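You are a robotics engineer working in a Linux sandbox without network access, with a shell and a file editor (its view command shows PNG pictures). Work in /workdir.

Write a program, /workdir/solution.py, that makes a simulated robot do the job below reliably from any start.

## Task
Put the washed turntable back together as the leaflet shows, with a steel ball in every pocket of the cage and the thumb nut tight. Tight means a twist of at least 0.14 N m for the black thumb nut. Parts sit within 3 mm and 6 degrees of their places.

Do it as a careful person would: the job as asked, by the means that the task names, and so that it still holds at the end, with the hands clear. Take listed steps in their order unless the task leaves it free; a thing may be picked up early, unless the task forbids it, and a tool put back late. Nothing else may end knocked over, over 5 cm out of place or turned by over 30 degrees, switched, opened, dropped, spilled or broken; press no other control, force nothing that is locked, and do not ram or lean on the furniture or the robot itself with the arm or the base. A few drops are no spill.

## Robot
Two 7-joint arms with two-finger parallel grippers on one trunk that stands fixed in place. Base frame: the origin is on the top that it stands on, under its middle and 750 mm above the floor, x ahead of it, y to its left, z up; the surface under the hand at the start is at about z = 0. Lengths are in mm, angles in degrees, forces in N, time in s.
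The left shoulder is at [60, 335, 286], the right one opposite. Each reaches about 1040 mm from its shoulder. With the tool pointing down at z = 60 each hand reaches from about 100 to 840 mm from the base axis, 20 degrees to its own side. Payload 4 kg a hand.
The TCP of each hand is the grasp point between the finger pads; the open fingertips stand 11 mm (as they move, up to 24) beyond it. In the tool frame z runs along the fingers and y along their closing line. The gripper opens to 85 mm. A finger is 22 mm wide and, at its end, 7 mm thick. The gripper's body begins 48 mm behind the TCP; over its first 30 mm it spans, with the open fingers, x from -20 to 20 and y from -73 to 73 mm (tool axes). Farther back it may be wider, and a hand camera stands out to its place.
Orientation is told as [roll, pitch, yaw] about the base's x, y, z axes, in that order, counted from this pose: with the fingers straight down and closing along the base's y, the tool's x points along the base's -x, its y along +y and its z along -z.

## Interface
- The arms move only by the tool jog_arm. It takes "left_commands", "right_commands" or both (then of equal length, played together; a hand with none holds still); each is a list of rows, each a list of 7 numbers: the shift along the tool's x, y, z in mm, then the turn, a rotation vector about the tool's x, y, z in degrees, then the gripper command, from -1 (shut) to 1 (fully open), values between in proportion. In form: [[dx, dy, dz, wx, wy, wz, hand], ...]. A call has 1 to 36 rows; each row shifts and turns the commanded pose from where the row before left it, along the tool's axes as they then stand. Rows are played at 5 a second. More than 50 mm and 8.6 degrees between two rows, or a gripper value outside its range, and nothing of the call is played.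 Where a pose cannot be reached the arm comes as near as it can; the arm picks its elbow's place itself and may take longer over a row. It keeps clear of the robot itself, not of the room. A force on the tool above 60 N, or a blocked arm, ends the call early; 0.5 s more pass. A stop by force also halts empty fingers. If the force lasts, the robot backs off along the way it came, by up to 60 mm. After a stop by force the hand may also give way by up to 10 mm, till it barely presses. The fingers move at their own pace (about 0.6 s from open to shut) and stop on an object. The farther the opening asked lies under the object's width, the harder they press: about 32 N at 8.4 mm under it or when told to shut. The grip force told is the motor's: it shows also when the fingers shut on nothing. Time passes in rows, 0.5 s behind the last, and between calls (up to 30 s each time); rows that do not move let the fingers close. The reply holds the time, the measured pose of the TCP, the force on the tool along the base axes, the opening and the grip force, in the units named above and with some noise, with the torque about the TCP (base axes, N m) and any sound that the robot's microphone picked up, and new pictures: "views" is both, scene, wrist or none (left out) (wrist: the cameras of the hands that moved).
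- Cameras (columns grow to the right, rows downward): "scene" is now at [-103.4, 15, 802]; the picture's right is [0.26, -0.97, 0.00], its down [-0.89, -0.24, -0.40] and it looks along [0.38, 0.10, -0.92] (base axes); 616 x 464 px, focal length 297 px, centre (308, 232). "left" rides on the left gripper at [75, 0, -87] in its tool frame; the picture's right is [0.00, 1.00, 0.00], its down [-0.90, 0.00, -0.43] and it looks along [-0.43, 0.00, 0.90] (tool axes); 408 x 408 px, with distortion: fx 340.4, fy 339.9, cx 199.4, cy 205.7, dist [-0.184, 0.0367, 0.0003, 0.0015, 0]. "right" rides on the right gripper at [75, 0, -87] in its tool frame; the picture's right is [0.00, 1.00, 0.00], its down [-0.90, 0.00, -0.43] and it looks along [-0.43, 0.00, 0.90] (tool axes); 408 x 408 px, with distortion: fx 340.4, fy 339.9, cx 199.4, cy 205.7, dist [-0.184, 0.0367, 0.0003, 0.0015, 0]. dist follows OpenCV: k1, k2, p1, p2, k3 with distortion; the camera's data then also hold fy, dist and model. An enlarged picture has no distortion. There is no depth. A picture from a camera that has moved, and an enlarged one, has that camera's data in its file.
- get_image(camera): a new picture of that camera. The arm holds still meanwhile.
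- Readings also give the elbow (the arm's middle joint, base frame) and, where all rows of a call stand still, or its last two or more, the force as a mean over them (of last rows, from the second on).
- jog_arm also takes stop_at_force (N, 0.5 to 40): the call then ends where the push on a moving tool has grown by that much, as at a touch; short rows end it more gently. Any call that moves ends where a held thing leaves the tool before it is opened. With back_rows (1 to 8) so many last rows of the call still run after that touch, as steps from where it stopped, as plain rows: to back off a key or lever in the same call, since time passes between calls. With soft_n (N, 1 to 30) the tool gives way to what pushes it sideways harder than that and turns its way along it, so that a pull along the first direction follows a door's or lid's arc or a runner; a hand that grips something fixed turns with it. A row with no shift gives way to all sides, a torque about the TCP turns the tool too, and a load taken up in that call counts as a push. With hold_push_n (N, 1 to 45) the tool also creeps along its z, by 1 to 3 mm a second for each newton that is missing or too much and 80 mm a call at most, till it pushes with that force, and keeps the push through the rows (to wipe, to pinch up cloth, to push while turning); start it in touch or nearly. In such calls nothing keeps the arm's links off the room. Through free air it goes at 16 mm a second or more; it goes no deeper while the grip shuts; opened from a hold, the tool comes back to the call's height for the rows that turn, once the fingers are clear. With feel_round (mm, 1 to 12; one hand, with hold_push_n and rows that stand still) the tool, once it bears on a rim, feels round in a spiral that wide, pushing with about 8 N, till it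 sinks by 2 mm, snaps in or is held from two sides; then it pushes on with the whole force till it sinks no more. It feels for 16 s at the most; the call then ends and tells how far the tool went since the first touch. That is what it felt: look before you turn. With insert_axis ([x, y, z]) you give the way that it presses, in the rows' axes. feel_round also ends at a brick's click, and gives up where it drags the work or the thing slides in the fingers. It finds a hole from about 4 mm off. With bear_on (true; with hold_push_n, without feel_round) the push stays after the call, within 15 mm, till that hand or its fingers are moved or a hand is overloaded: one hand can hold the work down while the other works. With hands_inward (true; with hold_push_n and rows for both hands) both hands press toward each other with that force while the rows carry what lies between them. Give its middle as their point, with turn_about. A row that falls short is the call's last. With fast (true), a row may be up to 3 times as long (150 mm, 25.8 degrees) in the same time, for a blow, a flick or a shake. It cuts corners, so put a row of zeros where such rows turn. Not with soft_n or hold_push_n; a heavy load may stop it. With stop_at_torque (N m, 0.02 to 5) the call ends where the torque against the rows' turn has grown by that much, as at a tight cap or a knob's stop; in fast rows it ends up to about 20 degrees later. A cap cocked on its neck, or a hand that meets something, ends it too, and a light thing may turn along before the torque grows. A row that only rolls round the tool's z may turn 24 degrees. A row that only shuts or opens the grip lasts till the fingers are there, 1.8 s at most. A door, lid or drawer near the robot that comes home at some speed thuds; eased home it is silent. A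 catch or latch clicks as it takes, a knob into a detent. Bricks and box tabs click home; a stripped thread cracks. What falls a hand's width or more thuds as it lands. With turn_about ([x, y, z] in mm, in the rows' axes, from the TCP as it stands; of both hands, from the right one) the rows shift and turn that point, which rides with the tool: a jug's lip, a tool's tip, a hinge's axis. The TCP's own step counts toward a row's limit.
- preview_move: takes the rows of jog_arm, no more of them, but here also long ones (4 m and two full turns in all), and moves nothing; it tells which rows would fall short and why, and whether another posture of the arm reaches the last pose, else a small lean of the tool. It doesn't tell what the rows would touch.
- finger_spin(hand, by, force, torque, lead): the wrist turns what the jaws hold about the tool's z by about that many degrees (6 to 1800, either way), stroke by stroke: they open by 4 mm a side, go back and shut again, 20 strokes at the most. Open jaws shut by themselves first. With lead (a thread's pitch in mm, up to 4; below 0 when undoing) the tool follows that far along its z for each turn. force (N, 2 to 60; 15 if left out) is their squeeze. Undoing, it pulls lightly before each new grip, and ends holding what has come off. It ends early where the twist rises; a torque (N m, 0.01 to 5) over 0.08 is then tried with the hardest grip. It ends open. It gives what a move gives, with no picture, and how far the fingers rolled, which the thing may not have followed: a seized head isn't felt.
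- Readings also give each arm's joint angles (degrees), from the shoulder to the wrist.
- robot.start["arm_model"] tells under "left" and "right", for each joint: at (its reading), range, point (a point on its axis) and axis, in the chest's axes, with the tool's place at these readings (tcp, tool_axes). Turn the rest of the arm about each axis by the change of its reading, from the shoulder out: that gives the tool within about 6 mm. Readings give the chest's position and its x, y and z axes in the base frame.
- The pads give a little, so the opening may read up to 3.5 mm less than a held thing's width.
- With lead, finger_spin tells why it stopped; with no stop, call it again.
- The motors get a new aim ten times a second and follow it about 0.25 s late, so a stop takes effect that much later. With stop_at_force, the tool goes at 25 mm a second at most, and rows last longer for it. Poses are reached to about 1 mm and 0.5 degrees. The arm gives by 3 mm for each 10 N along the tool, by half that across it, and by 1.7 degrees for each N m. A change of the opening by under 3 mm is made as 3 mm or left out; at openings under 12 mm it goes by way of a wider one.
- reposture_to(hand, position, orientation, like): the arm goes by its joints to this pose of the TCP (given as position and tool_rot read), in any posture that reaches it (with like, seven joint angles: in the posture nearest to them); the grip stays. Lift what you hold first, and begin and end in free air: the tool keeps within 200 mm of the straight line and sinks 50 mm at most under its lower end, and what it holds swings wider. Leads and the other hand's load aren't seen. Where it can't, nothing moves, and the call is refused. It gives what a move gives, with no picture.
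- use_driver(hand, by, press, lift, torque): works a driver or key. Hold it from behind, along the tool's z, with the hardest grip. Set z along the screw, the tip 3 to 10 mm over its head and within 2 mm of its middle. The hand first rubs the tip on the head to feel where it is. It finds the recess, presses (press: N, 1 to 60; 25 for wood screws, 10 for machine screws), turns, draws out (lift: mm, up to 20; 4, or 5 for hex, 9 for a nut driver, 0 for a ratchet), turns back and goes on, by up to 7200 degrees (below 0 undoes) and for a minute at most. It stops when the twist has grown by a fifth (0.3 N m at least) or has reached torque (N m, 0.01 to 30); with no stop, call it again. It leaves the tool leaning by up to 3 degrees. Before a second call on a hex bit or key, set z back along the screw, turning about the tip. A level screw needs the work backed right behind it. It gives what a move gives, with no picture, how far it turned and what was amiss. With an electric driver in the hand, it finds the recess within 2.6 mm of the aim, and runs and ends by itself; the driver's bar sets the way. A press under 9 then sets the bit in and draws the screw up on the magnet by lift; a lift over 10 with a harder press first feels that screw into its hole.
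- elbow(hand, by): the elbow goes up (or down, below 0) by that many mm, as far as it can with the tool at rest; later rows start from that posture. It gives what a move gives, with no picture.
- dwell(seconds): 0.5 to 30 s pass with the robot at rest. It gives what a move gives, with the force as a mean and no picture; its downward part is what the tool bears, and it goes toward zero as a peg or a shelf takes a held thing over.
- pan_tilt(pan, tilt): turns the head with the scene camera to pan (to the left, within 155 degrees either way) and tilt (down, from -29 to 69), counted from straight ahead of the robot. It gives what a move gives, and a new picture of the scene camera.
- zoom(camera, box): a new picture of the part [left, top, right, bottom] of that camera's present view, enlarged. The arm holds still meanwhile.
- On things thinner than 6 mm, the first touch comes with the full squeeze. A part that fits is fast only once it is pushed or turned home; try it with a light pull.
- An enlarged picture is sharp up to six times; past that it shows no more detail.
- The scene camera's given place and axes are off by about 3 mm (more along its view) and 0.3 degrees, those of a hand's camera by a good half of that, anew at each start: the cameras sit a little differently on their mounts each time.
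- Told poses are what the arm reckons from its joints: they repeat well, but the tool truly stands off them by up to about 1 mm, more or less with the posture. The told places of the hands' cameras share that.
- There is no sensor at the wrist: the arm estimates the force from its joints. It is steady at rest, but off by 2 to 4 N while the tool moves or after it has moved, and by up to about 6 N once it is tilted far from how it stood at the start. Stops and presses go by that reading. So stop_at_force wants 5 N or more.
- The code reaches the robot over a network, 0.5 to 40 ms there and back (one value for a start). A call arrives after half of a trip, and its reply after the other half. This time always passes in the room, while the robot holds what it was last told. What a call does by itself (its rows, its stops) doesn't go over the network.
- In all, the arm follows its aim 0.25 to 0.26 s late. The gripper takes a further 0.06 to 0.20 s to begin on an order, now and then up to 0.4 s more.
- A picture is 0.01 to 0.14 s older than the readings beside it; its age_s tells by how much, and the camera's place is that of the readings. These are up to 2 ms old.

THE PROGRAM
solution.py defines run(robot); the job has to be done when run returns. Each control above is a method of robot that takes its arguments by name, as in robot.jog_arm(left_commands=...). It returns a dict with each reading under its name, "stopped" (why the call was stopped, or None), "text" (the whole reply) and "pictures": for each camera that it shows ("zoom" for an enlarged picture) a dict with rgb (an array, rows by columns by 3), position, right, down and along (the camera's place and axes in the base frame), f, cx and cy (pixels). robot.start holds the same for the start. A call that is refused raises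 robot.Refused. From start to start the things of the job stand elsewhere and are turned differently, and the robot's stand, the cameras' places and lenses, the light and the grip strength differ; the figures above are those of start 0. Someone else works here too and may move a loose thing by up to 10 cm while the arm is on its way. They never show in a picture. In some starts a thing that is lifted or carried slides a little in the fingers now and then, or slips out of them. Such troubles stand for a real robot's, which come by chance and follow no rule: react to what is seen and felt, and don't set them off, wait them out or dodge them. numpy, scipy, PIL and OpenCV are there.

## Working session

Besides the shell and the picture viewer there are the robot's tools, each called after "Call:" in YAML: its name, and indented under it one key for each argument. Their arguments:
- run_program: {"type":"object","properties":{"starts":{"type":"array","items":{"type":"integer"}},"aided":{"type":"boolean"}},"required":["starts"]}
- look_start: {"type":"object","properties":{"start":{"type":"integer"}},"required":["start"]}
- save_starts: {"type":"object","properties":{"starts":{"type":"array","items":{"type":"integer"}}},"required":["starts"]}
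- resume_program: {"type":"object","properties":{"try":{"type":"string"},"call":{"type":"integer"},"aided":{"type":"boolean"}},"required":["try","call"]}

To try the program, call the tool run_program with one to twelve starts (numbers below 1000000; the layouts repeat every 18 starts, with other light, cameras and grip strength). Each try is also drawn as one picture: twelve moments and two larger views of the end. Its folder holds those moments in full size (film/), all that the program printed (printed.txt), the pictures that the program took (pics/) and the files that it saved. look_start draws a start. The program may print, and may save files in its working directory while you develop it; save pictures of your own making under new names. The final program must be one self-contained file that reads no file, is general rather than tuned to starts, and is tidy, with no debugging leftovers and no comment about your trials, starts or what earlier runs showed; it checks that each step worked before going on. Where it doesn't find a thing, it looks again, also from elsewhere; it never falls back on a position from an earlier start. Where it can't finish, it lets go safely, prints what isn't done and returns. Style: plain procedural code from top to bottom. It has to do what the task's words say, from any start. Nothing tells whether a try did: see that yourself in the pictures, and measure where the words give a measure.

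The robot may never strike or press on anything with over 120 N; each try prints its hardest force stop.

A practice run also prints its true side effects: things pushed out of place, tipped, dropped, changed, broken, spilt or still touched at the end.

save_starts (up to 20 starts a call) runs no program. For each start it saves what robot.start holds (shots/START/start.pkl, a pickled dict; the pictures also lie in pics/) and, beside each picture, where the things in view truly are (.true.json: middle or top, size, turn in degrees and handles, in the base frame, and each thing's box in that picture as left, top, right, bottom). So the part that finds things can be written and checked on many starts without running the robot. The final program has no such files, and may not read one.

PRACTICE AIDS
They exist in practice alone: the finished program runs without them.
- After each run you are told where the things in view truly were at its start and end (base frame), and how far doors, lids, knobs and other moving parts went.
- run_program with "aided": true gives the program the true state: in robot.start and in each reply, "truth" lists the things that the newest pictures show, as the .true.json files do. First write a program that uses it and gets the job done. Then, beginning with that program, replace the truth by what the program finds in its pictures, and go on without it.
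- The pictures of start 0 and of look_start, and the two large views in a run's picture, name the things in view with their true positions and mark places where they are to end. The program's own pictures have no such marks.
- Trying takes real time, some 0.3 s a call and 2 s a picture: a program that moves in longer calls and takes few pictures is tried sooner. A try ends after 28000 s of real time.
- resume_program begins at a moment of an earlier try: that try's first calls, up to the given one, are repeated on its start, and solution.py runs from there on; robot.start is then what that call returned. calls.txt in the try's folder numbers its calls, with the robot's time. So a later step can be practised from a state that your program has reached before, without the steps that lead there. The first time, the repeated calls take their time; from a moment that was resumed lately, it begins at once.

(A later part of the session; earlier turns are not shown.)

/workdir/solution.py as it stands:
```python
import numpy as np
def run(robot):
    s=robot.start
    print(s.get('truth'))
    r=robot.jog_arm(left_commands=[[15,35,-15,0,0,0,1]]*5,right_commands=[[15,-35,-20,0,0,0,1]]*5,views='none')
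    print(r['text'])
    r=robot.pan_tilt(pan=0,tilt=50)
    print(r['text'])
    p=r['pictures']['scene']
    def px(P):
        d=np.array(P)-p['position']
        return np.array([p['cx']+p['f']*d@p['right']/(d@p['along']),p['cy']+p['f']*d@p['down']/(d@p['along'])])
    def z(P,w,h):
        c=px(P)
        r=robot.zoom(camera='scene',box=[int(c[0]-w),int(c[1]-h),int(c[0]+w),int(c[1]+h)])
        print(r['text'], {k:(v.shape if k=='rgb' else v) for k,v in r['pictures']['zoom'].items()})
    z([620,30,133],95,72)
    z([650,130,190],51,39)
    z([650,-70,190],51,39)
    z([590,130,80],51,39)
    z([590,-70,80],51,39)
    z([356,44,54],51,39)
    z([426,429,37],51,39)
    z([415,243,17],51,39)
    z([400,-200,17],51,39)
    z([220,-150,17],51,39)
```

```bash
cd /workdir; ls runs/003_start0 runs/003_start0/*/; head -c 3500 runs/003_start0/printed.txt | tail -c 1500; cat runs/003_start0/calls.txt; python3 -c "
import cv2,numpy as np,glob
f=sorted(glob.glob('runs/003_start0/pics/*zoom*.png'))
print(f)
ims=[cv2.imread(x) for x in f]
cv2.imwrite('tmp/a.png',np.vstack([np.hstack(ims[1:3]),np.hstack(ims[3:5])]))
cv2.imwrite('tmp/b.png',np.vstack([np.hstack(ims[5:8]),np.hstack(ims[8:10]+[cv2.resize(ims[0],(616,464))])]))
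"
```

```text
runs/003_start0:
calls.txt
film
film.png
pics
printed.txt
solution.py

runs/003_start0/film/:
00_0s.png
01_0s.png
02_0s.png
03_6s.png
04_6s.png
05_6s.png
06_6s.png
07_6s.png
08_6s.png
09_6s.png
10_6s.png
11_6s.png

runs/003_start0/pics/:
000_left.json
000_left.png
000_right.json
000_right.png
000_scene.json
000_scene.png
002_scene.json
002_scene.png
003_zoom.json
003_zoom.png
004_zoom.json
004_zoom.png
005_zoom.json
005_zoom.png
006_zoom.json
006_zoom.png
007_zoom.json
007_zoom.png
008_zoom.json
008_zoom.png
009_zoom.json
009_zoom.png
010_zoom.json
010_zoom.png
011_zoom.json
011_zoom.png
012_zoom.json
012_zoom.png
0, 645.0]
left joints allow a turn about the tool's z of: [50.0, -360.0]
right joints allow a turn about the tool's z of: [360.0, -60.0]
chest position: [-0.2, -0.1, 285.9]
chest axes: [[1.0, 0.0, 0.0], [0.0, 1.0, 0.0], [0.0, 0.0, 1.0]]
head pan, tilt: [14.9, 66.7]
t: 6.0
left_position: [347.6, 355.2, 409.0]
left_tool_rot: [0.0, 0.0, 0.1]
left_wrist_force: [0.9, -1.5, -1.4]
left_ft_torque: [0.37, 0.01, 0.09]
left_finger_gap: 85.3
left_grip_force: 0.1
left_joint angles: [-75.1, 30.7, -113.4, 89.8, 28.6, 101.9, 144.8]
left_elbow: [100.0, 537.0, 649.9]
right_position: [353.8, -341.0, 366.3]
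right_tool_rot: [0.0, -0.1, 0.0]
right_wrist_force: [0.1, 0.5, -0.6]
right_ft_torque: [-0.04, 0.09, -0.05]
right_finger_gap: 85.3
right_grip_force: 0.0
right_joint angles: [-72.2, 32.0, -110.6, 96.7, 29.9, 94.9, 141.2]
right_elbow: [113.2, -541.9, 646.1]
chest position: [-0.2, -0.1, 285.9]
chest axes: [[1.0, 0.0, 0.0], [0.0, 1.0, 0.0], [0.0, 0.0, 1.0]]
head pan, tilt: [0.1, 50.0]
3.22 times; it has an f, cx and cy of its own {'position': array([-8.30e+01,  1.00e-01,  8.22e+02]), 'right': array([ 0.001, -1.   ,  0.   ]), 'down': array([-7.657e-01, -7.000e-04, -6.432e-01]), 'along': array([ 6.432e-01,  6.000e-04, -7.657e-01]), 'f': 956.6, 'cx': 337.0, 'cy': 325.4, 'age_s': 0.017, 'rgb': (464, 616, 3)}
5.95 times; it has an f, cx and cy of its own {'position': array([-8.30e+01,  1.00e-01,  8.22e+02]), 'right': array([ 0.001, -1.   ,  0.   ]), 'down': array([-7.657e-01, -7.000e-04, -6.432e-01]), 1 4.8 s jog_arm
2 6.0 s pan_tilt
3 6.1 s zoom
4 6.1 s zoom
5 6.1 s zoom
6 6.1 s zoom
7 6.1 s zoom
8 6.2 s zoom
9 6.2 s zoom
10 6.2 s zoom
11 6.2 s zoom
12 6.2 s zoom
['runs/003_start0/pics/003_zoom.png', 'runs/003_start0/pics/004_zoom.png', 'runs/003_start0/pics/005_zoom.png', 'runs/003_start0/pics/006_zoom.png', 'runs/003_start0/pics/007_zoom.png', 'runs/003_start0/pics/008_zoom.png', 'runs/003_start0/pics/009_zoom.png', 'runs/003_start0/pics/010_zoom.png', 'runs/003_start0/pics/011_zoom.png', 'runs/003_start0/pics/012_zoom.png']
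```

View /workdir/tmp/a.png

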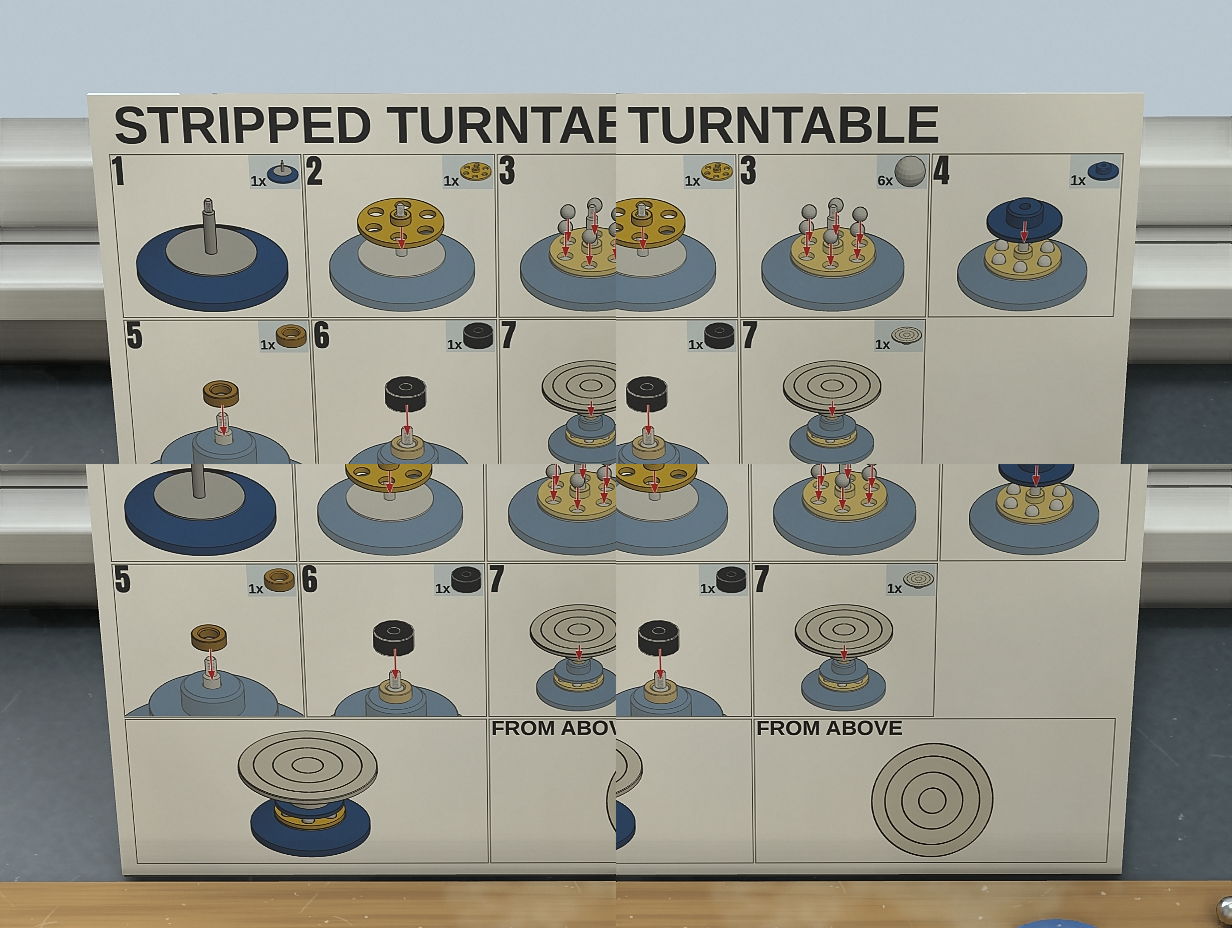

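View /workdir/tmp/b.png

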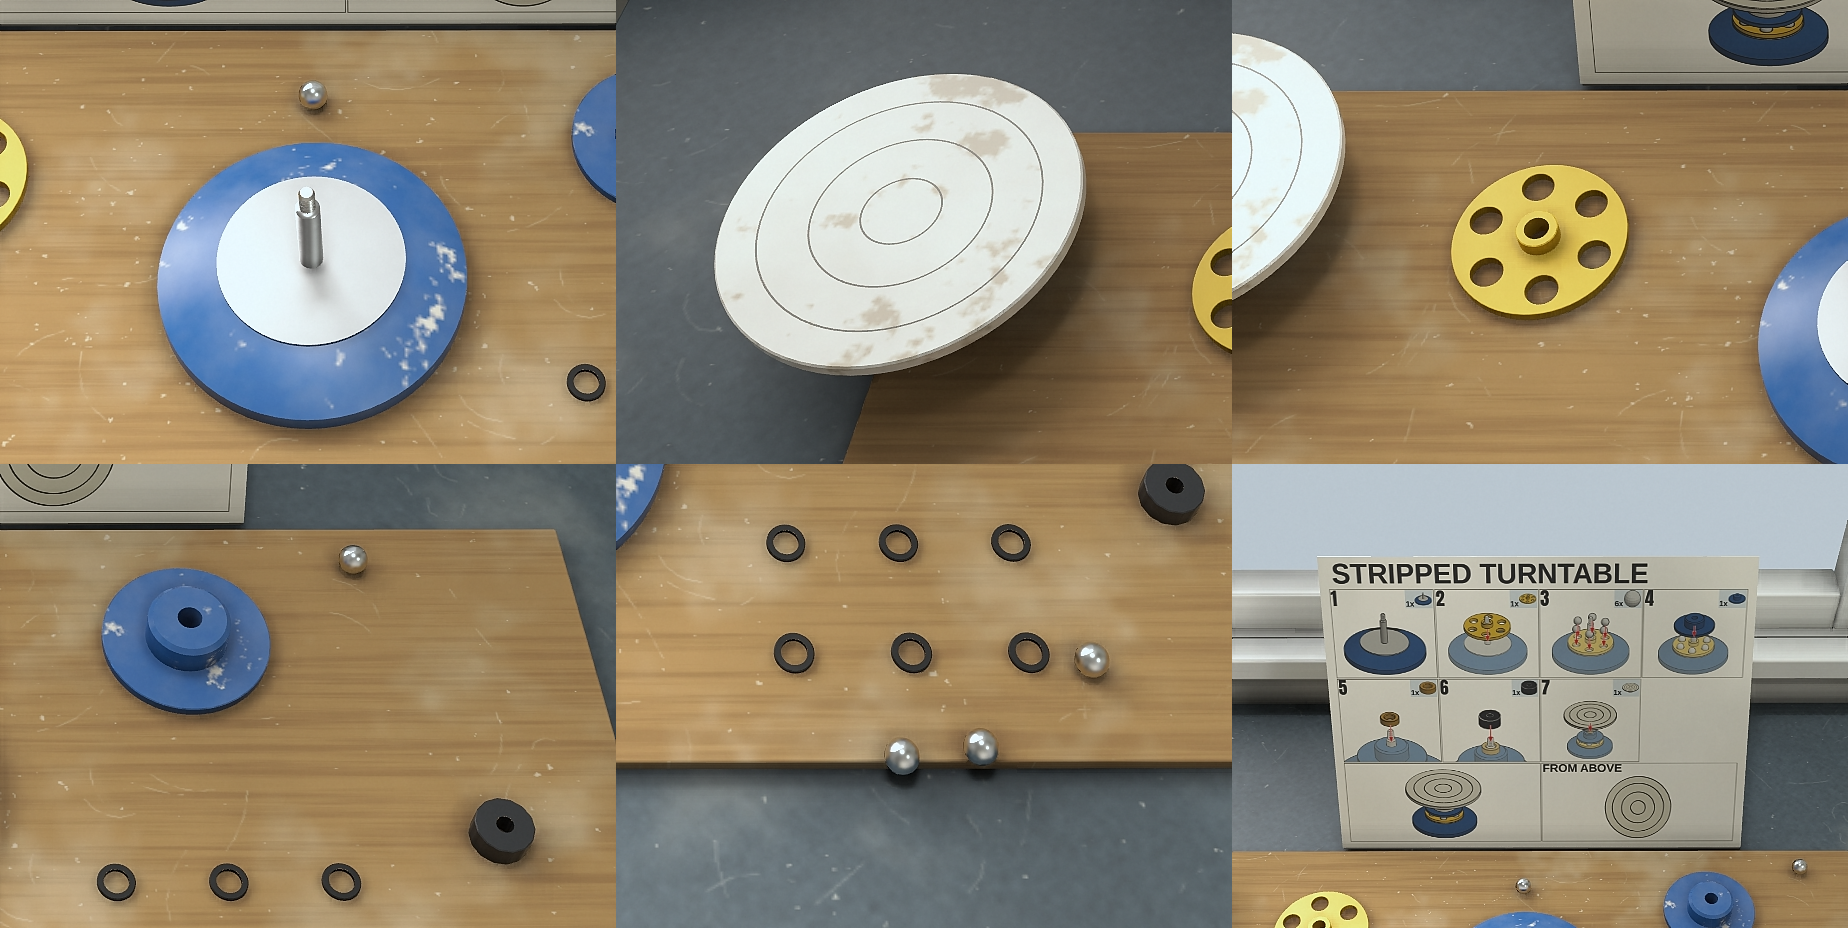

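View /workdir/runs/003_start0/film.png

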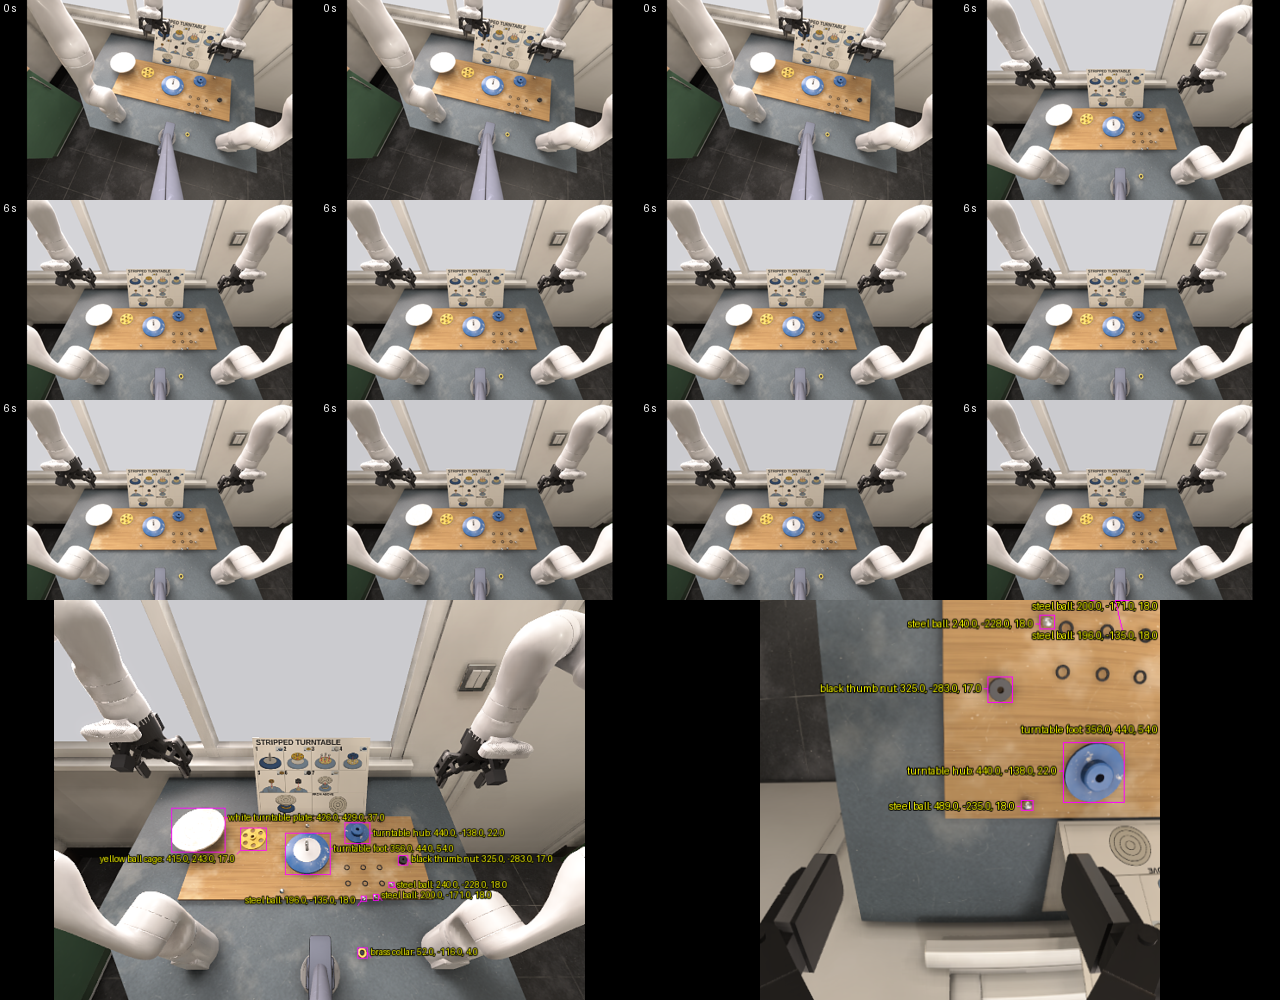

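```bash
cd /workdir; mkdir -p dev; cat > dev/lib0.py <<'E'
import numpy as np, cv2, pickle
from scipy.spatial.transform import Rotation as Rot
R0=np.diag([-1.,1,-1])
S={}
def rpy(r,p,y): return Rot.from_euler('xyz',[r,p,y],degrees=True).as_matrix()@R0
def note(r):
    S['last']=dict(S.get('last',{}),**{k:v for k,v in r.items() if k!='pictures'}); return r
def pose(h):
    l=S['last']; return np.array(l[h+'_position'],float),rpy(*l[h+'_tool_rot'])
def rows_to(p0,Ra,p1,Rb,g,step=30,turn=7):
    w=Rot.from_matrix(Ra.T@Rb).as_rotvec(degrees=True)
    n=int(max(1,np.ceil(np.linalg.norm(p1-p0)/step),np.ceil(np.linalg.norm(w)/turn)))
    out=[];R=Ra
    for i in range(n):
        out.append([*map(float,R.T@(p1-p0)/n),*map(float,w/n),float(g)])
        R=R@Rot.from_rotvec(w/n,degrees=True).as_matrix()
    return out
def move(h,p=None,R=None,g=None,step=30,turn=7,**kw):
    p0,Ra=pose(h)
    if g is not None: S[h]=g
    rows=rows_to(p0,Ra,p0 if p is None else np.array(p,float),Ra if R is None else R,S.get(h,1),step,turn)
    kw.setdefault('views','none')
    for i in range(0,len(rows),36):
        r=note(S['robot'].jog_arm(**{h+'_commands':rows[i:i+36]},**kw))
        if r['stopped']: print('STOP',r['stopped']); break
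    return r
def brief(h,tag=''):
    l=S['last']; print(tag,l['t'],h,l[h+'_position'],l[h+'_tool_rot'],'F',l[h+'_wrist_force'],'T',l[h+'_ft_torque'],'gap',l[h+'_finger_gap'],l[h+'_grip_force'],'J',l[h+'_joint angles'])
def proj(p,P):
    d=np.atleast_2d(P)-p['position']; x=d@p['right']/(d@p['along']); y=d@p['down']/(d@p['along'])
    if 'dist' in p:
        k1,k2,p1,p2,k3=p['dist']; r2=x*x+y*y; s=1+k1*r2+k2*r2*r2+k3*r2**3
        x,y=x*s+2*p1*x*y+p2*(r2+2*x*x),y*s+p1*(r2+2*y*y)+2*p2*x*y
    return np.c_[p['cx']+p['f']*x,p['cy']+p.get('fy',p['f'])*y]
def img(c): return S['robot'].get_image(camera=c)['pictures'][c]
def zoom(c,p,P,rad):
    u=proj(p,P)[0]; H,W=p['rgb'].shape[:2]
    w=max(p['f']*rad/((np.array(P)-p['position'])@p['along']),H/12); w=min(w,H/2)
    wx=w*W/H
    u=np.clip(u,[wx,w],[W-wx,H-w])
    r=S['robot'].zoom(camera=c,box=[int(u[0]-wx),int(u[1]-w),int(u[0]+wx),int(u[1]+w)])
    return r['pictures']['zoom']
def begin(robot):
    S['robot']=robot; note(robot.start)
E
cat dev/lib0.py > solution.py; cat >> solution.py <<'E'
def run(robot):
    begin(robot)
    move('left',[350,400,400]); brief('left')
    move('right',[330,-200,250],rpy(40,0,0)); brief('right')
    r=move('right',[300,-120,110],rpy(75,0,0)); brief('right'); print(r['text'])
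    move('right',[300,-120,110],rpy(75,0,0)); brief('right')
    move('right',[300,-120,110],rpy(75,0,0)); brief('right')
    p=img('right')
    zoom('right',p,[356,44,54],85)
    zoom('right',p,[356,44,85],25)
    zoom('right',p,[426,429,37],100)
    zoom('right',p,[415,243,17],55)
    move('right',[300,-120,180],rpy(75,0,0)); brief('right')
    move('right',[250,-150,180],rpy(75,0,-50)); brief('right')
    move('right',[330,-170,100],rpy(75,0,-50)); brief('right')
    p=img('right')
    zoom('right',p,[440,-138,22],55)
    move('right',[330,-200,250],rpy(0,0,0)); brief('right')
    move('right',[325,-283,80],rpy(0,0,0)); brief('right')
    p=img('right')
    zoom('right',p,[325,-283,17],20)
    for g in (0.5,0,-0.4,-0.6,-0.8,-1):
        move('right',g=g); brief('right',g)
    p=img('right')
    move('right',[300,-200,200],g=1)
    r=robot.preview_move(right_commands=rows_to(*pose('right'),np.array([52,-116,30.]),rpy(0,0,0),1,500,90))
    print(r)
    r=robot.pan_tilt(pan=0,tilt=69)
    zoom('scene',r['pictures']['scene'],[52,-116,4],20)
E
```

```text
(no output)
```

Call:
run_program:
  starts: [0]

```text
start 0: the program ran to its end; ended at 26 s after 30 calls; force stops 0; side effects: none; picture: runs/004_start0/film.png
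truly, at the start (base frame, mm): turntable foot middle [356.0, 44.0, 54.0], turned -90.0 degrees; yellow ball cage middle [415.0, 243.0, 17.0], turned -109.0 degrees; steel ball middle [466.0, 47.0, 18.0], turned -172.0 degrees; steel ball middle [489.0, -235.0, 18.0], turned 29.0 degrees; turntable hub middle [440.0, -138.0, 22.0], turned -71.0 degrees; brass collar middle [52.0, -116.0, 4.0], turned -177.0 degrees; white turntable plate middle [426.0, 429.0, 37.0], turned -95.0 degrees; black thumb nut middle [325.0, -283.0, 17.0], turned -138.0 degrees; turntable leaflet middle [620.0, 30.0, 133.0], turned -90.0 degrees; turntable ware board middle [356.0, 44.0, 6.0], turned -90.0 degrees
truly, at the end (base frame, mm): turntable foot middle [356.0, 44.0, 54.0], turned -90.0 degrees; yellow ball cage middle [415.0, 243.0, 17.0], turned -109.0 degrees; steel ball middle [466.0, 47.0, 18.0], turned -172.0 degrees; steel ball middle [240.0, -228.0, 18.0], turned -134.0 degrees; steel ball middle [489.0, -235.0, 18.0], turned 29.0 degrees; steel ball middle [200.0, -171.0, 18.0], turned -102.0 degrees; steel ball middle [196.0, -135.0, 18.0], turned -3.0 degrees; turntable hub middle [440.0, -138.0, 22.0], turned -71.0 degrees; brass collar middle [52.0, -116.0, 4.0], turned -177.0 degrees; white turntable plate middle [426.0, 429.0, 37.0], turned -95.0 degrees; black thumb nut middle [325.0, -283.0, 17.0], turned -138.0 degrees; turntable ware board middle [356.0, 44.0, 6.0], turned -90.0 degrees; turntable leaflet middle [620.0, 30.0, 133.0], turned -90.0 degrees
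2, 0.03] gap 85.3 0.1 J [-66.7, 97.1, -66.8, 137.9, 44.0, 16.3, 161.7]
 8.8 right [299.9, -120.2, 110.1] [75.1, 0.1, -0.2] F [-0.4, 2.2, -0.9] T [0.19, -0.05, -0.01] gap 85.3 0.2 J [-67.4, 98.4, -67.0, 138.1, 46.5, 16.6, 159.4]
 10.2 right [299.0, -119.6, 179.7] [75.0, 0.1, -0.2] F [0.0, 1.6, -2.7] T [0.42, -0.09, 0.11] gap 85.3 0.1 J [-66.9, 91.6, -80.0, 141.2, 43.8, 17.8, 147.6]
 11.8 right [296.8, -123.5, 179.0] [75.2, 0.1, -4.1] F [-0.8, 2.4, -1.3] T [0.2, -0.05, 0.01] gap 85.3 0.2 J [-69.5, 97.8, -84.2, 144.8, 69.2, 20.6, 120.9]
 12.7 right [298.9, -125.0, 177.5] [75.2, 0.2, -4.6] F [-0.6, 2.2, -1.6] T [0.04, 0.0, -0.03] gap 85.3 0.0 J [-70.0, 100.7, -86.3, 144.7, 72.3, 23.9, 117.5]
 15.5 right [329.9, -199.8, 250.7] [-0.1, 0.2, -0.3] F [-1.5, 0.5, -0.8] T [-0.07, -0.2, 0.08] gap 85.3 0.1 J [-38.0, 38.7, -100.9, 113.0, 38.6, 78.8, 104.9]
 17.5 right [325.1, -283.1, 79.0] [0.0, -0.1, 0.2] F [-0.6, 0.6, 0.4] T [-0.02, -0.05, 0.07] gap 85.3 0.1 J [-40.6, 51.3, -79.9, 135.3, 66.1, 57.3, 96.1]
0.5 18.5 right [325.0, -283.1, 79.0] [0.0, -0.1, 0.2] F [-0.6, 0.6, 0.3] T [-0.02, -0.05, 0.08] gap 64.4 0.0 J [-40.6, 51.3, -79.9, 135.3, 66.1, 57.3, 96.1]
0 19.4 right [325.0, -283.1, 79.0] [0.0, -0.1, 0.2] F [-0.6, 0.5, 0.4] T [-0.02, -0.05, 0.07] gap 42.4 0.1 J [-40.6, 51.3, -79.9, 135.3, 66.1, 57.3, 96.1]
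-0.4 20.3 right [324.9, -283.0, 79.5] [0.0, -0.1, 0.2] F [-1.2, 0.9, 1.5] T [-0.01, -0.19, 0.13] gap 25.2 0.1 J [-40.7, 51.2, -80.0, 135.3, 66.0, 57.3, 96.1]
-0.6 21.2 right [325.0, -283.0, 79.5] [0.0, -0.1, 0.2] F [-1.2, 0.8, 1.6] T [-0.01, -0.18, 0.12] gap 17.2 0.1 J [-40.7, 51.3, -80.0, 135.3, 66.0, 57.3, 96.1]
-0.8 22.2 right [325.0, -283.0, 79.5] [0.0, -0.1, 0.2] F [-1.2, 0.8, 1.5] T [-0.01, -0.18, 0.13] gap 8.4 0.0 J [-40.7, 51.3, -80.0, 135.3, 66.0, 57.3, 96.1]
-1 23.1 right [325.0, -283.0, 79.5] [0.0, -0.1, 0.2] F [-1.1, 0.8, 1.6] T [-0.01, -0.18, 0.13] gap 0.0 25.7 J [-40.7, 51.3, -80.0, 135.3, 66.0, 57.3, 96.1]
{'stopped': None, 'text': 'right hand would fall short: row 1 (row 1: joint 4 at its end (1 is at the shoulder); short by 112.0 mm and 0.0 degrees; no clear posture reaches the last pose from here; it does with the tool turned by [-15.0, 0.0, 0.0] degrees about the base axes)', 'right hand would fall short': 'row 1 (row 1: joint 4 at its end (1 is at the shoulder); short by 112.0 mm and 0.0 degrees; no clear posture reaches the last pose from here; it does with the tool turned by [-15.0, 0.0, 0.0] degrees about the base axes)', 'pictures': {}}
```

```bash
cd /workdir; d=$(ls -d runs/* | tail -1); cat $d/printed.txt; ls $d/pics/*.png
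```

```text
 3.7 left [349.5, 400.4, 399.6] [-0.1, -0.1, 0.1] F [0.1, -0.1, -1.6] T [0.12, 0.07, -0.2] gap 85.3 0.1 J [-92.1, 19.5, -103.2, 90.3, 18.9, 93.9, 169.5]
 5.7 right [329.9, -201.1, 250.4] [40.1, 0.0, 0.0] F [1.9, 0.0, -0.8] T [0.16, 0.08, 0.26] gap 85.3 0.0 J [-76.5, 34.4, -88.3, 125.0, -7.0, 46.6, 175.3]
 7.4 right [299.9, -119.2, 109.4] [75.3, 0.0, -0.2] F [-1.3, 1.1, -1.6] T [0.25, -0.21, 0.05] gap 85.3 0.0 J [-67.0, 98.0, -66.1, 138.1, 44.5, 15.6, 162.0]
t: 7.4
left_position: [349.3, 399.4, 399.3]
left_tool_rot: [-0.1, 0.0, 0.1]
left_wrist_force: [-0.2, 0.4, -1.8]
left_ft_torque: [0.08, 0.05, -0.13]
left_finger_gap: 85.3
left_grip_force: 0.2
left_joint angles: [-92.0, 19.4, -103.0, 90.3, 18.8, 94.0, 169.5]
left_elbow: [42.1, 463.1, 685.1]
right_position: [299.9, -119.2, 109.4]
right_tool_rot: [75.3, 0.0, -0.2]
right_wrist_force: [-1.3, 1.1, -1.6]
right_ft_torque: [0.25, -0.21, 0.05]
right_finger_gap: 85.3
right_grip_force: 0.0
right_joint angles: [-67.0, 98.0, -66.1, 138.1, 44.5, 15.6, 162.0]
right_elbow: [215.1, -718.1, 233.1]
right joints allow a turn about the tool's z of: [360.0, -50.0]
chest position: [-0.2, -0.1, 285.9]
chest axes: [[1.0, 0.0, 0.0], [0.0, 1.0, 0.0], [0.0, 0.0, 1.0]]
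head pan, tilt: [14.9, 66.7]
 8.1 right [300.2, -120.2, 110.2] [74.6, -0.1, 0.3] F [-0.9, 2.2, -1.3] T [0.17, -0.2, 0.03] gap 85.3 0.1 J [-66.7, 97.1, -66.8, 137.9, 44.0, 16.3, 161.7]
 8.8 right [299.9, -120.2, 110.1] [75.1, 0.1, -0.2] F [-0.4, 2.2, -0.9] T [0.19, -0.05, -0.01] gap 85.3 0.2 J [-67.4, 98.4, -67.0, 138.1, 46.5, 16.6, 159.4]
 10.2 right [299.0, -119.6, 179.7] [75.0, 0.1, -0.2] F [0.0, 1.6, -2.7] T [0.42, -0.09, 0.11] gap 85.3 0.1 J [-66.9, 91.6, -80.0, 141.2, 43.8, 17.8, 147.6]
 11.8 right [296.8, -123.5, 179.0] [75.2, 0.1, -4.1] F [-0.8, 2.4, -1.3] T [0.2, -0.05, 0.01] gap 85.3 0.2 J [-69.5, 97.8, -84.2, 144.8, 69.2, 20.6, 120.9]
 12.7 right [298.9, -125.0, 177.5] [75.2, 0.2, -4.6] F [-0.6, 2.2, -1.6] T [0.04, 0.0, -0.03] gap 85.3 0.0 J [-70.0, 100.7, -86.3, 144.7, 72.3, 23.9, 117.5]
 15.5 right [329.9, -199.8, 250.7] [-0.1, 0.2, -0.3] F [-1.5, 0.5, -0.8] T [-0.07, -0.2, 0.08] gap 85.3 0.1 J [-38.0, 38.7, -100.9, 113.0, 38.6, 78.8, 104.9]
 17.5 right [325.1, -283.1, 79.0] [0.0, -0.1, 0.2] F [-0.6, 0.6, 0.4] T [-0.02, -0.05, 0.07] gap 85.3 0.1 J [-40.6, 51.3, -79.9, 135.3, 66.1, 57.3, 96.1]
0.5 18.5 right [325.0, -283.1, 79.0] [0.0, -0.1, 0.2] F [-0.6, 0.6, 0.3] T [-0.02, -0.05, 0.08] gap 64.4 0.0 J [-40.6, 51.3, -79.9, 135.3, 66.1, 57.3, 96.1]
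0 19.4 right [325.0, -283.1, 79.0] [0.0, -0.1, 0.2] F [-0.6, 0.5, 0.4] T [-0.02, -0.05, 0.07] gap 42.4 0.1 J [-40.6, 51.3, -79.9, 135.3, 66.1, 57.3, 96.1]
-0.4 20.3 right [324.9, -283.0, 79.5] [0.0, -0.1, 0.2] F [-1.2, 0.9, 1.5] T [-0.01, -0.19, 0.13] gap 25.2 0.1 J [-40.7, 51.2, -80.0, 135.3, 66.0, 57.3, 96.1]
-0.6 21.2 right [325.0, -283.0, 79.5] [0.0, -0.1, 0.2] F [-1.2, 0.8, 1.6] T [-0.01, -0.18, 0.12] gap 17.2 0.1 J [-40.7, 51.3, -80.0, 135.3, 66.0, 57.3, 96.1]
-0.8 22.2 right [325.0, -283.0, 79.5] [0.0, -0.1, 0.2] F [-1.2, 0.8, 1.5] T [-0.01, -0.18, 0.13] gap 8.4 0.0 J [-40.7, 51.3, -80.0, 135.3, 66.0, 57.3, 96.1]
-1 23.1 right [325.0, -283.0, 79.5] [0.0, -0.1, 0.2] F [-1.1, 0.8, 1.6] T [-0.01, -0.18, 0.13] gap 0.0 25.7 J [-40.7, 51.3, -80.0, 135.3, 66.0, 57.3, 96.1]
{'stopped': None, 'text': 'right hand would fall short: row 1 (row 1: joint 4 at its end (1 is at the shoulder); short by 112.0 mm and 0.0 degrees; no clear posture reaches the last pose from here; it does with the tool turned by [-15.0, 0.0, 0.0] degrees about the base axes)', 'right hand would fall short': 'row 1 (row 1: joint 4 at its end (1 is at the shoulder); short by 112.0 mm and 0.0 degrees; no clear posture reaches the last pose from here; it does with the tool turned by [-15.0, 0.0, 0.0] degrees about the base axes)', 'pictures': {}}
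runs/004_start0/pics/000_left.png
runs/004_start0/pics/000_right.png
runs/004_start0/pics/000_scene.png
runs/004_start0/pics/007_right.png
runs/004_start0/pics/008_zoom.png
runs/004_start0/pics/009_zoom.png
runs/004_start0/pics/010_zoom.png
runs/004_start0/pics/011_zoom.png
runs/004_start0/pics/016_right.png
runs/004_start0/pics/017_zoom.png
runs/004_start0/pics/021_right.png
runs/004_start0/pics/022_zoom.png
runs/004_start0/pics/030_right.png
runs/004_start0/pics/033_scene.png
runs/004_start0/pics/034_zoom.png
```

```bash
cd /workdir; cat > dev/mont.py <<'E'
import cv2,numpy as np,sys
out,cols,size=sys.argv[1],int(sys.argv[2]),int(sys.argv[3])
ims=[]
for f in sys.argv[4:]:
    im=cv2.imread(f); s=size/im.shape[1]
    im=cv2.resize(im,None,fx=s,fy=s,interpolation=cv2.INTER_AREA if s<1 else cv2.INTER_CUBIC)
    cv2.putText(im,f.split('/')[-1][:-4],(2,12),0,.4,(255,0,255),1); ims.append(im)
H=max(i.shape[0] for i in ims)
ims=[cv2.copyMakeBorder(i,0,H-i.shape[0],0,0,0) for i in ims]
while len(ims)%cols: ims.append(np.zeros_like(ims[0]))
cv2.imwrite(out,np.vstack([np.hstack(ims[i:i+cols]) for i in range(0,len(ims),cols)]))
E
cd runs/004_start0/pics; python3 /workdir/dev/mont.py /workdir/tmp/a.png 4 408 007_right.png 008* 009* 010*g 011*g 021_right.png 022*g 030*g 2>/dev/null || python3 /workdir/dev/mont.py /workdir/tmp/a.png 4 408 007_right.png 008*g 009*g 010*g 011*g 021_right.png 022*g 030*g
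```

```text
(no output)
```

View /workdir/tmp/a.png

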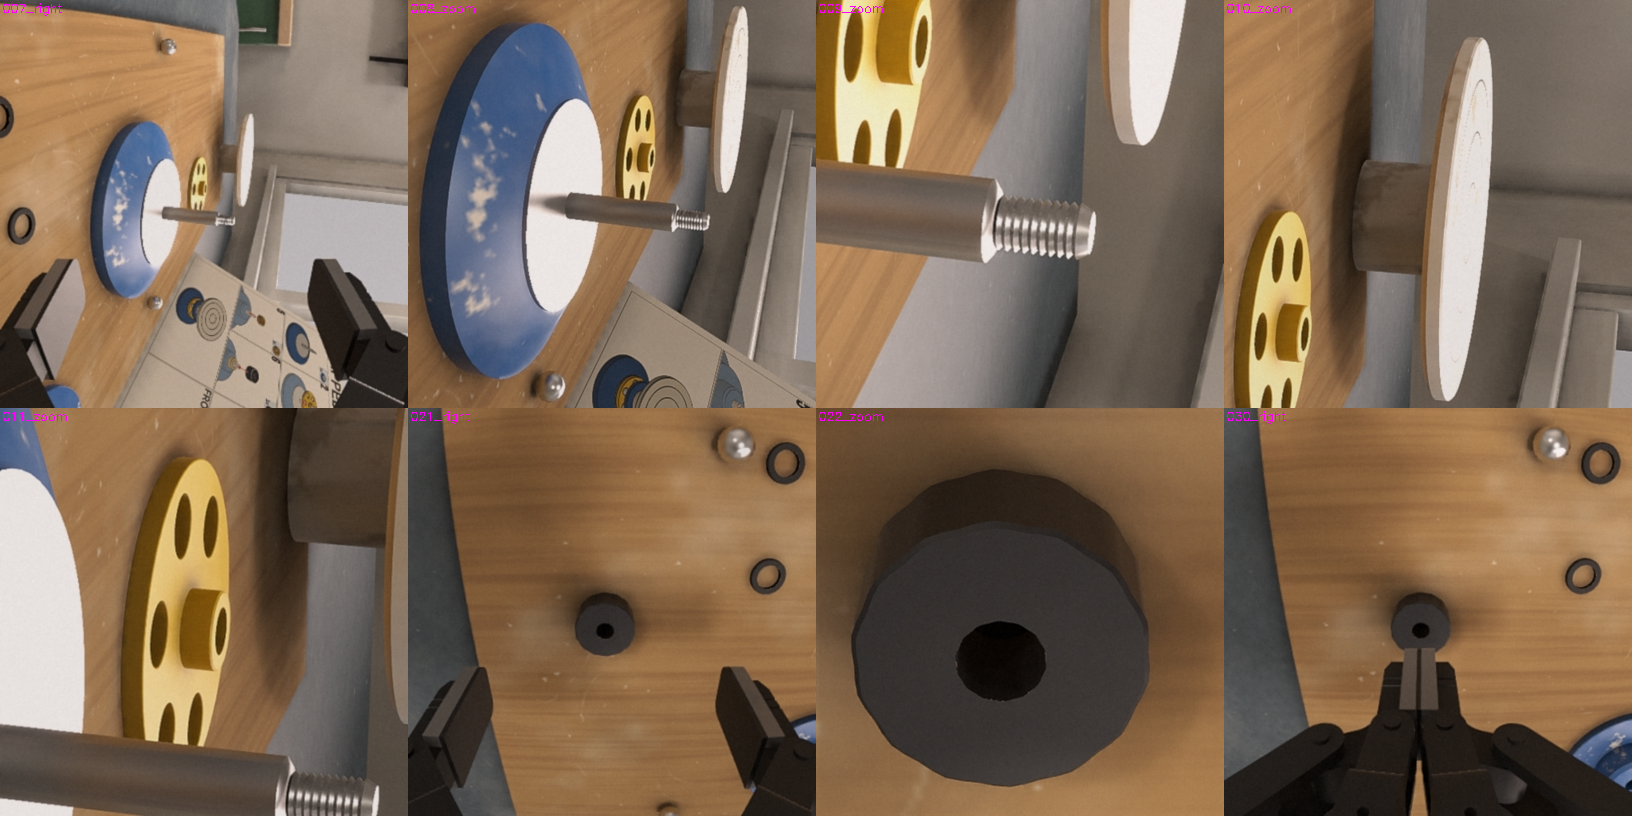

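```bash
cd /workdir; cat > dev/off.py <<'E'
import numpy as np, cv2, json, glob
def load(f):
    p=json.load(open(f[:-4]+'.json')); p={k:(np.array(v) if isinstance(v,list) else v) for k,v in p.items()}
    p['rgb']=cv2.imread(f)[:,:,::-1].copy(); return p
E
cat > dev/dims.py <<'E'
import sys; sys.path.insert(0,'dev')
from off import *
from lib0 import proj
def draw(p,c,circ,s=2):
    im=cv2.resize(p['rgb'][:,:,::-1],None,fx=s,fy=s,interpolation=cv2.INTER_CUBIC)
    a=np.linspace(0,2*np.pi,60)
    for r,z in circ:
        for u in proj(p,np.c_[c[0]+r*np.cos(a),c[1]+r*np.sin(a),z+0*a]):
            cv2.circle(im,tuple(int(round(v)) for v in (u+.0)*s),1,(255,0,255),-1)
    return im
d='runs/004_start0/pics/'
ims=[draw(load(d+'008_zoom.png'),[356,44],[(78,10),(78,20),(46,36),(6,36),(6,82.5),(4,84),(3,98)]),
draw(load(d+'010_zoom.png'),[426,429],[(90,64),(90,56),(28,10)]),
draw(load(d+'011_zoom.png'),[415,243],[(46,10),(46,15),(11,15),(11,25),(6.5,25)])]
cv2.imwrite('tmp/a.png',np.hstack(ims))
E
python3 dev/dims.py
```

```text
(no output)
```

View /workdir/tmp/a.png

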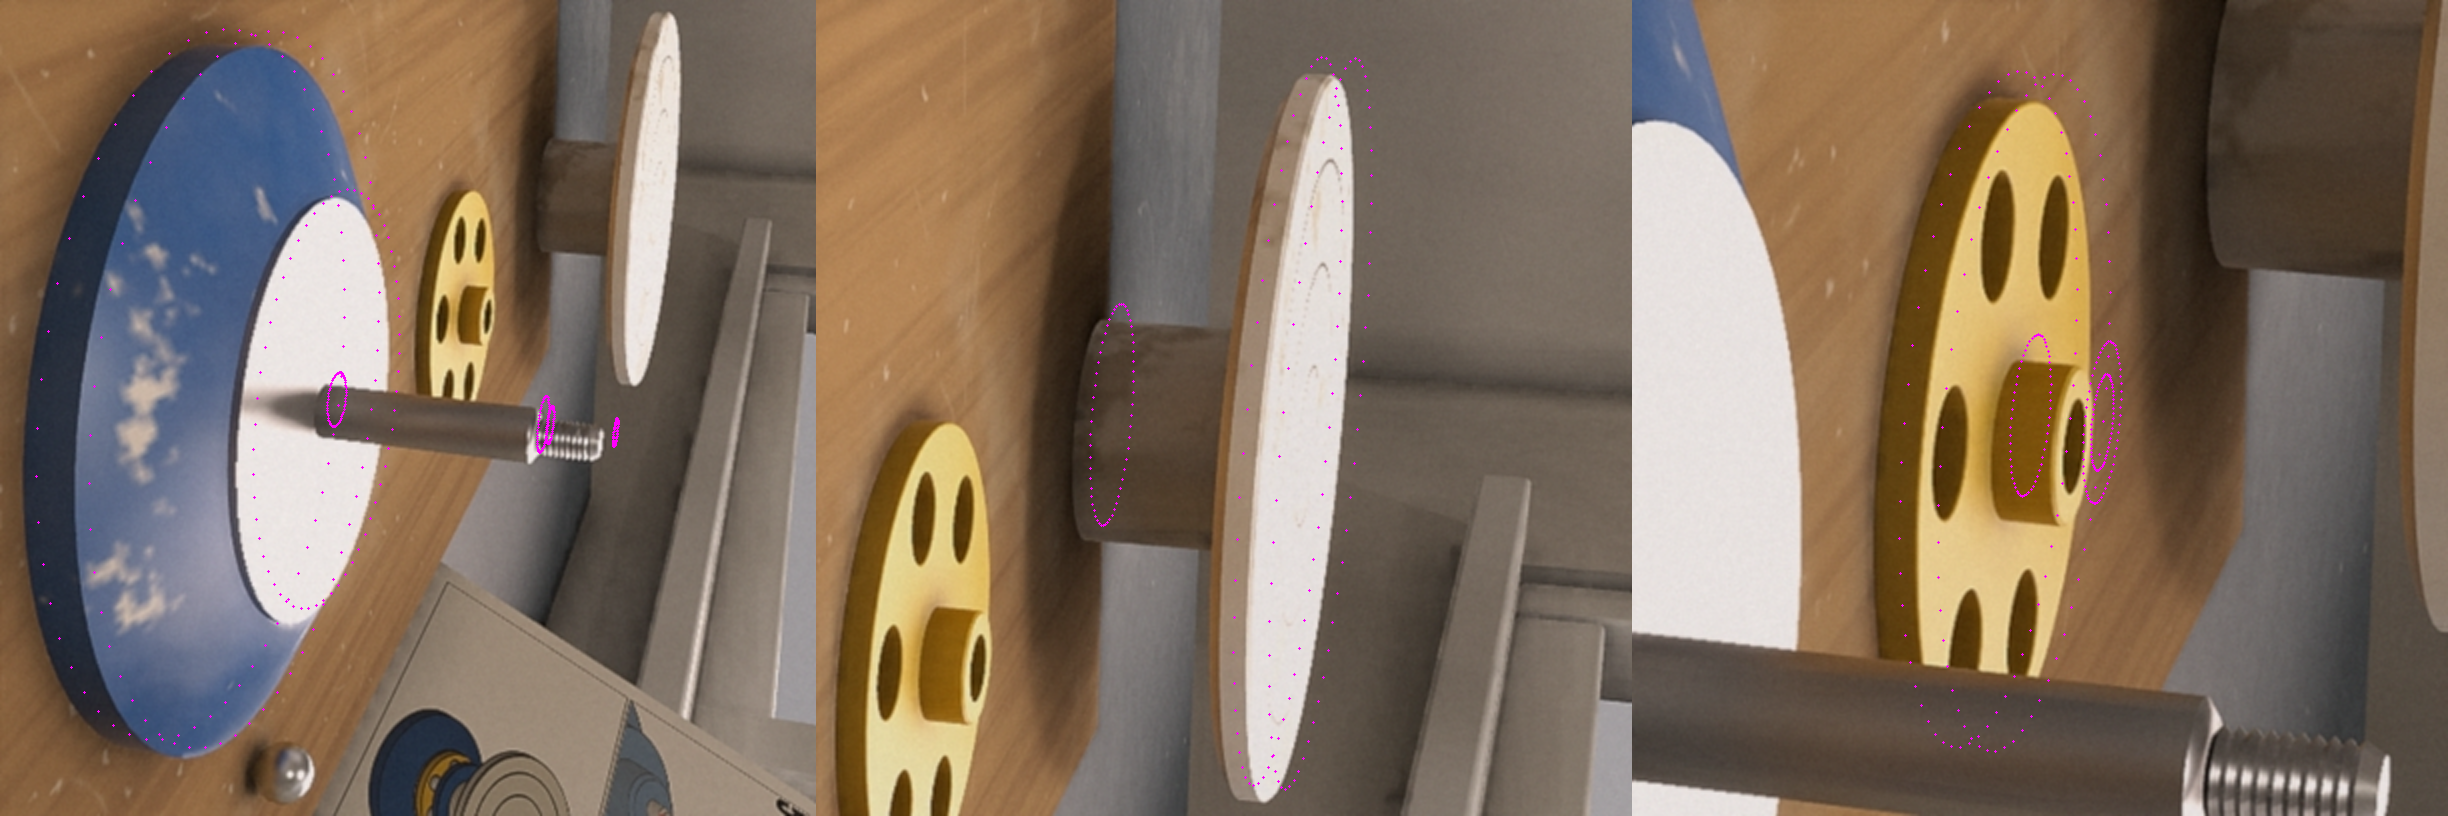

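```bash
cd /workdir; cat dev/lib0.py > solution.py; cat >> solution.py <<'E'
LOG=[]
def shot(h,tag,P,rad):
    p=img(h); z=zoom(h,p,P,rad)
    LOG.append((tag,h,np.array(P),z,pose(h)))
def view(h,tag,P,rad,yaw,height,back=0,pitch=0):
    R=rpy(0,pitch,yaw)
    t=np.array(P)-R[:,2]*height-R[:,0]*back
    move(h,t,R); move(h,t,R)
    print(tag,np.round(pose(h)[0]-t,1),S['last'][h+'_joint angles'])
    shot(h,tag,P,rad)
def run(robot):
    begin(robot)
    move('left',[330,400,400])
    for yaw,hh in ((0,130),(-60,130),(-120,130),(-170,130),(-90,200),(-20,100)):
        view('right','foot',[356,44,36],85,yaw,hh)
    shot('right','tip',[356,44,85],20)
    for tag,P,rad in (('hub',[440,-138,25],55),('nut',[325,-283,17],22),('ball',[240,-228,18],15)):
        for yaw in (0,-60,-120):
            view('right',tag,P,rad,yaw,80)
    move('right',[380,-230,100],rpy(0,0,0))
    for gap in (2,16,30,45,65,85):
        move('right',[380,-230,45],g=gap/42.5-1); move('right')
        p0=pose('right')[0]
        r=move('right',[380,-230,12],step=1.5,stop_at_force=6); brief('right',gap)
    move('right',[330,-330,350])
    for yaw,hh in ((0,130),(60,130),(120,130),(170,130),(90,200),(20,100)):
        view('left','foot',[356,44,36],85,yaw,hh)
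    for tag,P,rad in (('cage',[415,243,17],55),):
        for yaw in (0,60,120):
            view('left',tag,P,rad,yaw,90)
    for yaw in (0,60,120):
        view('left','plate',[426,429,64],100,yaw,150)
    move('left',[250,0,200],rpy(0,0,0))
    for yaw in (-45,0,45,90,135,180):
        p0,Ra=pose('left')
        r=robot.preview_move(left_commands=rows_to(p0,Ra,np.array([200,-116,150.]),rpy(0,0,yaw),1,500,60)+rows_to(np.array([200,-116,150.]),rpy(0,0,yaw),np.array([52,-116,150.]),rpy(0,0,yaw),1,500,90)+[[0,0,125,0,0,0,1]])
        print(yaw,r['text'])
    pickle.dump(LOG,open('log.pkl','wb'))
E
```

```text
(no output)
```

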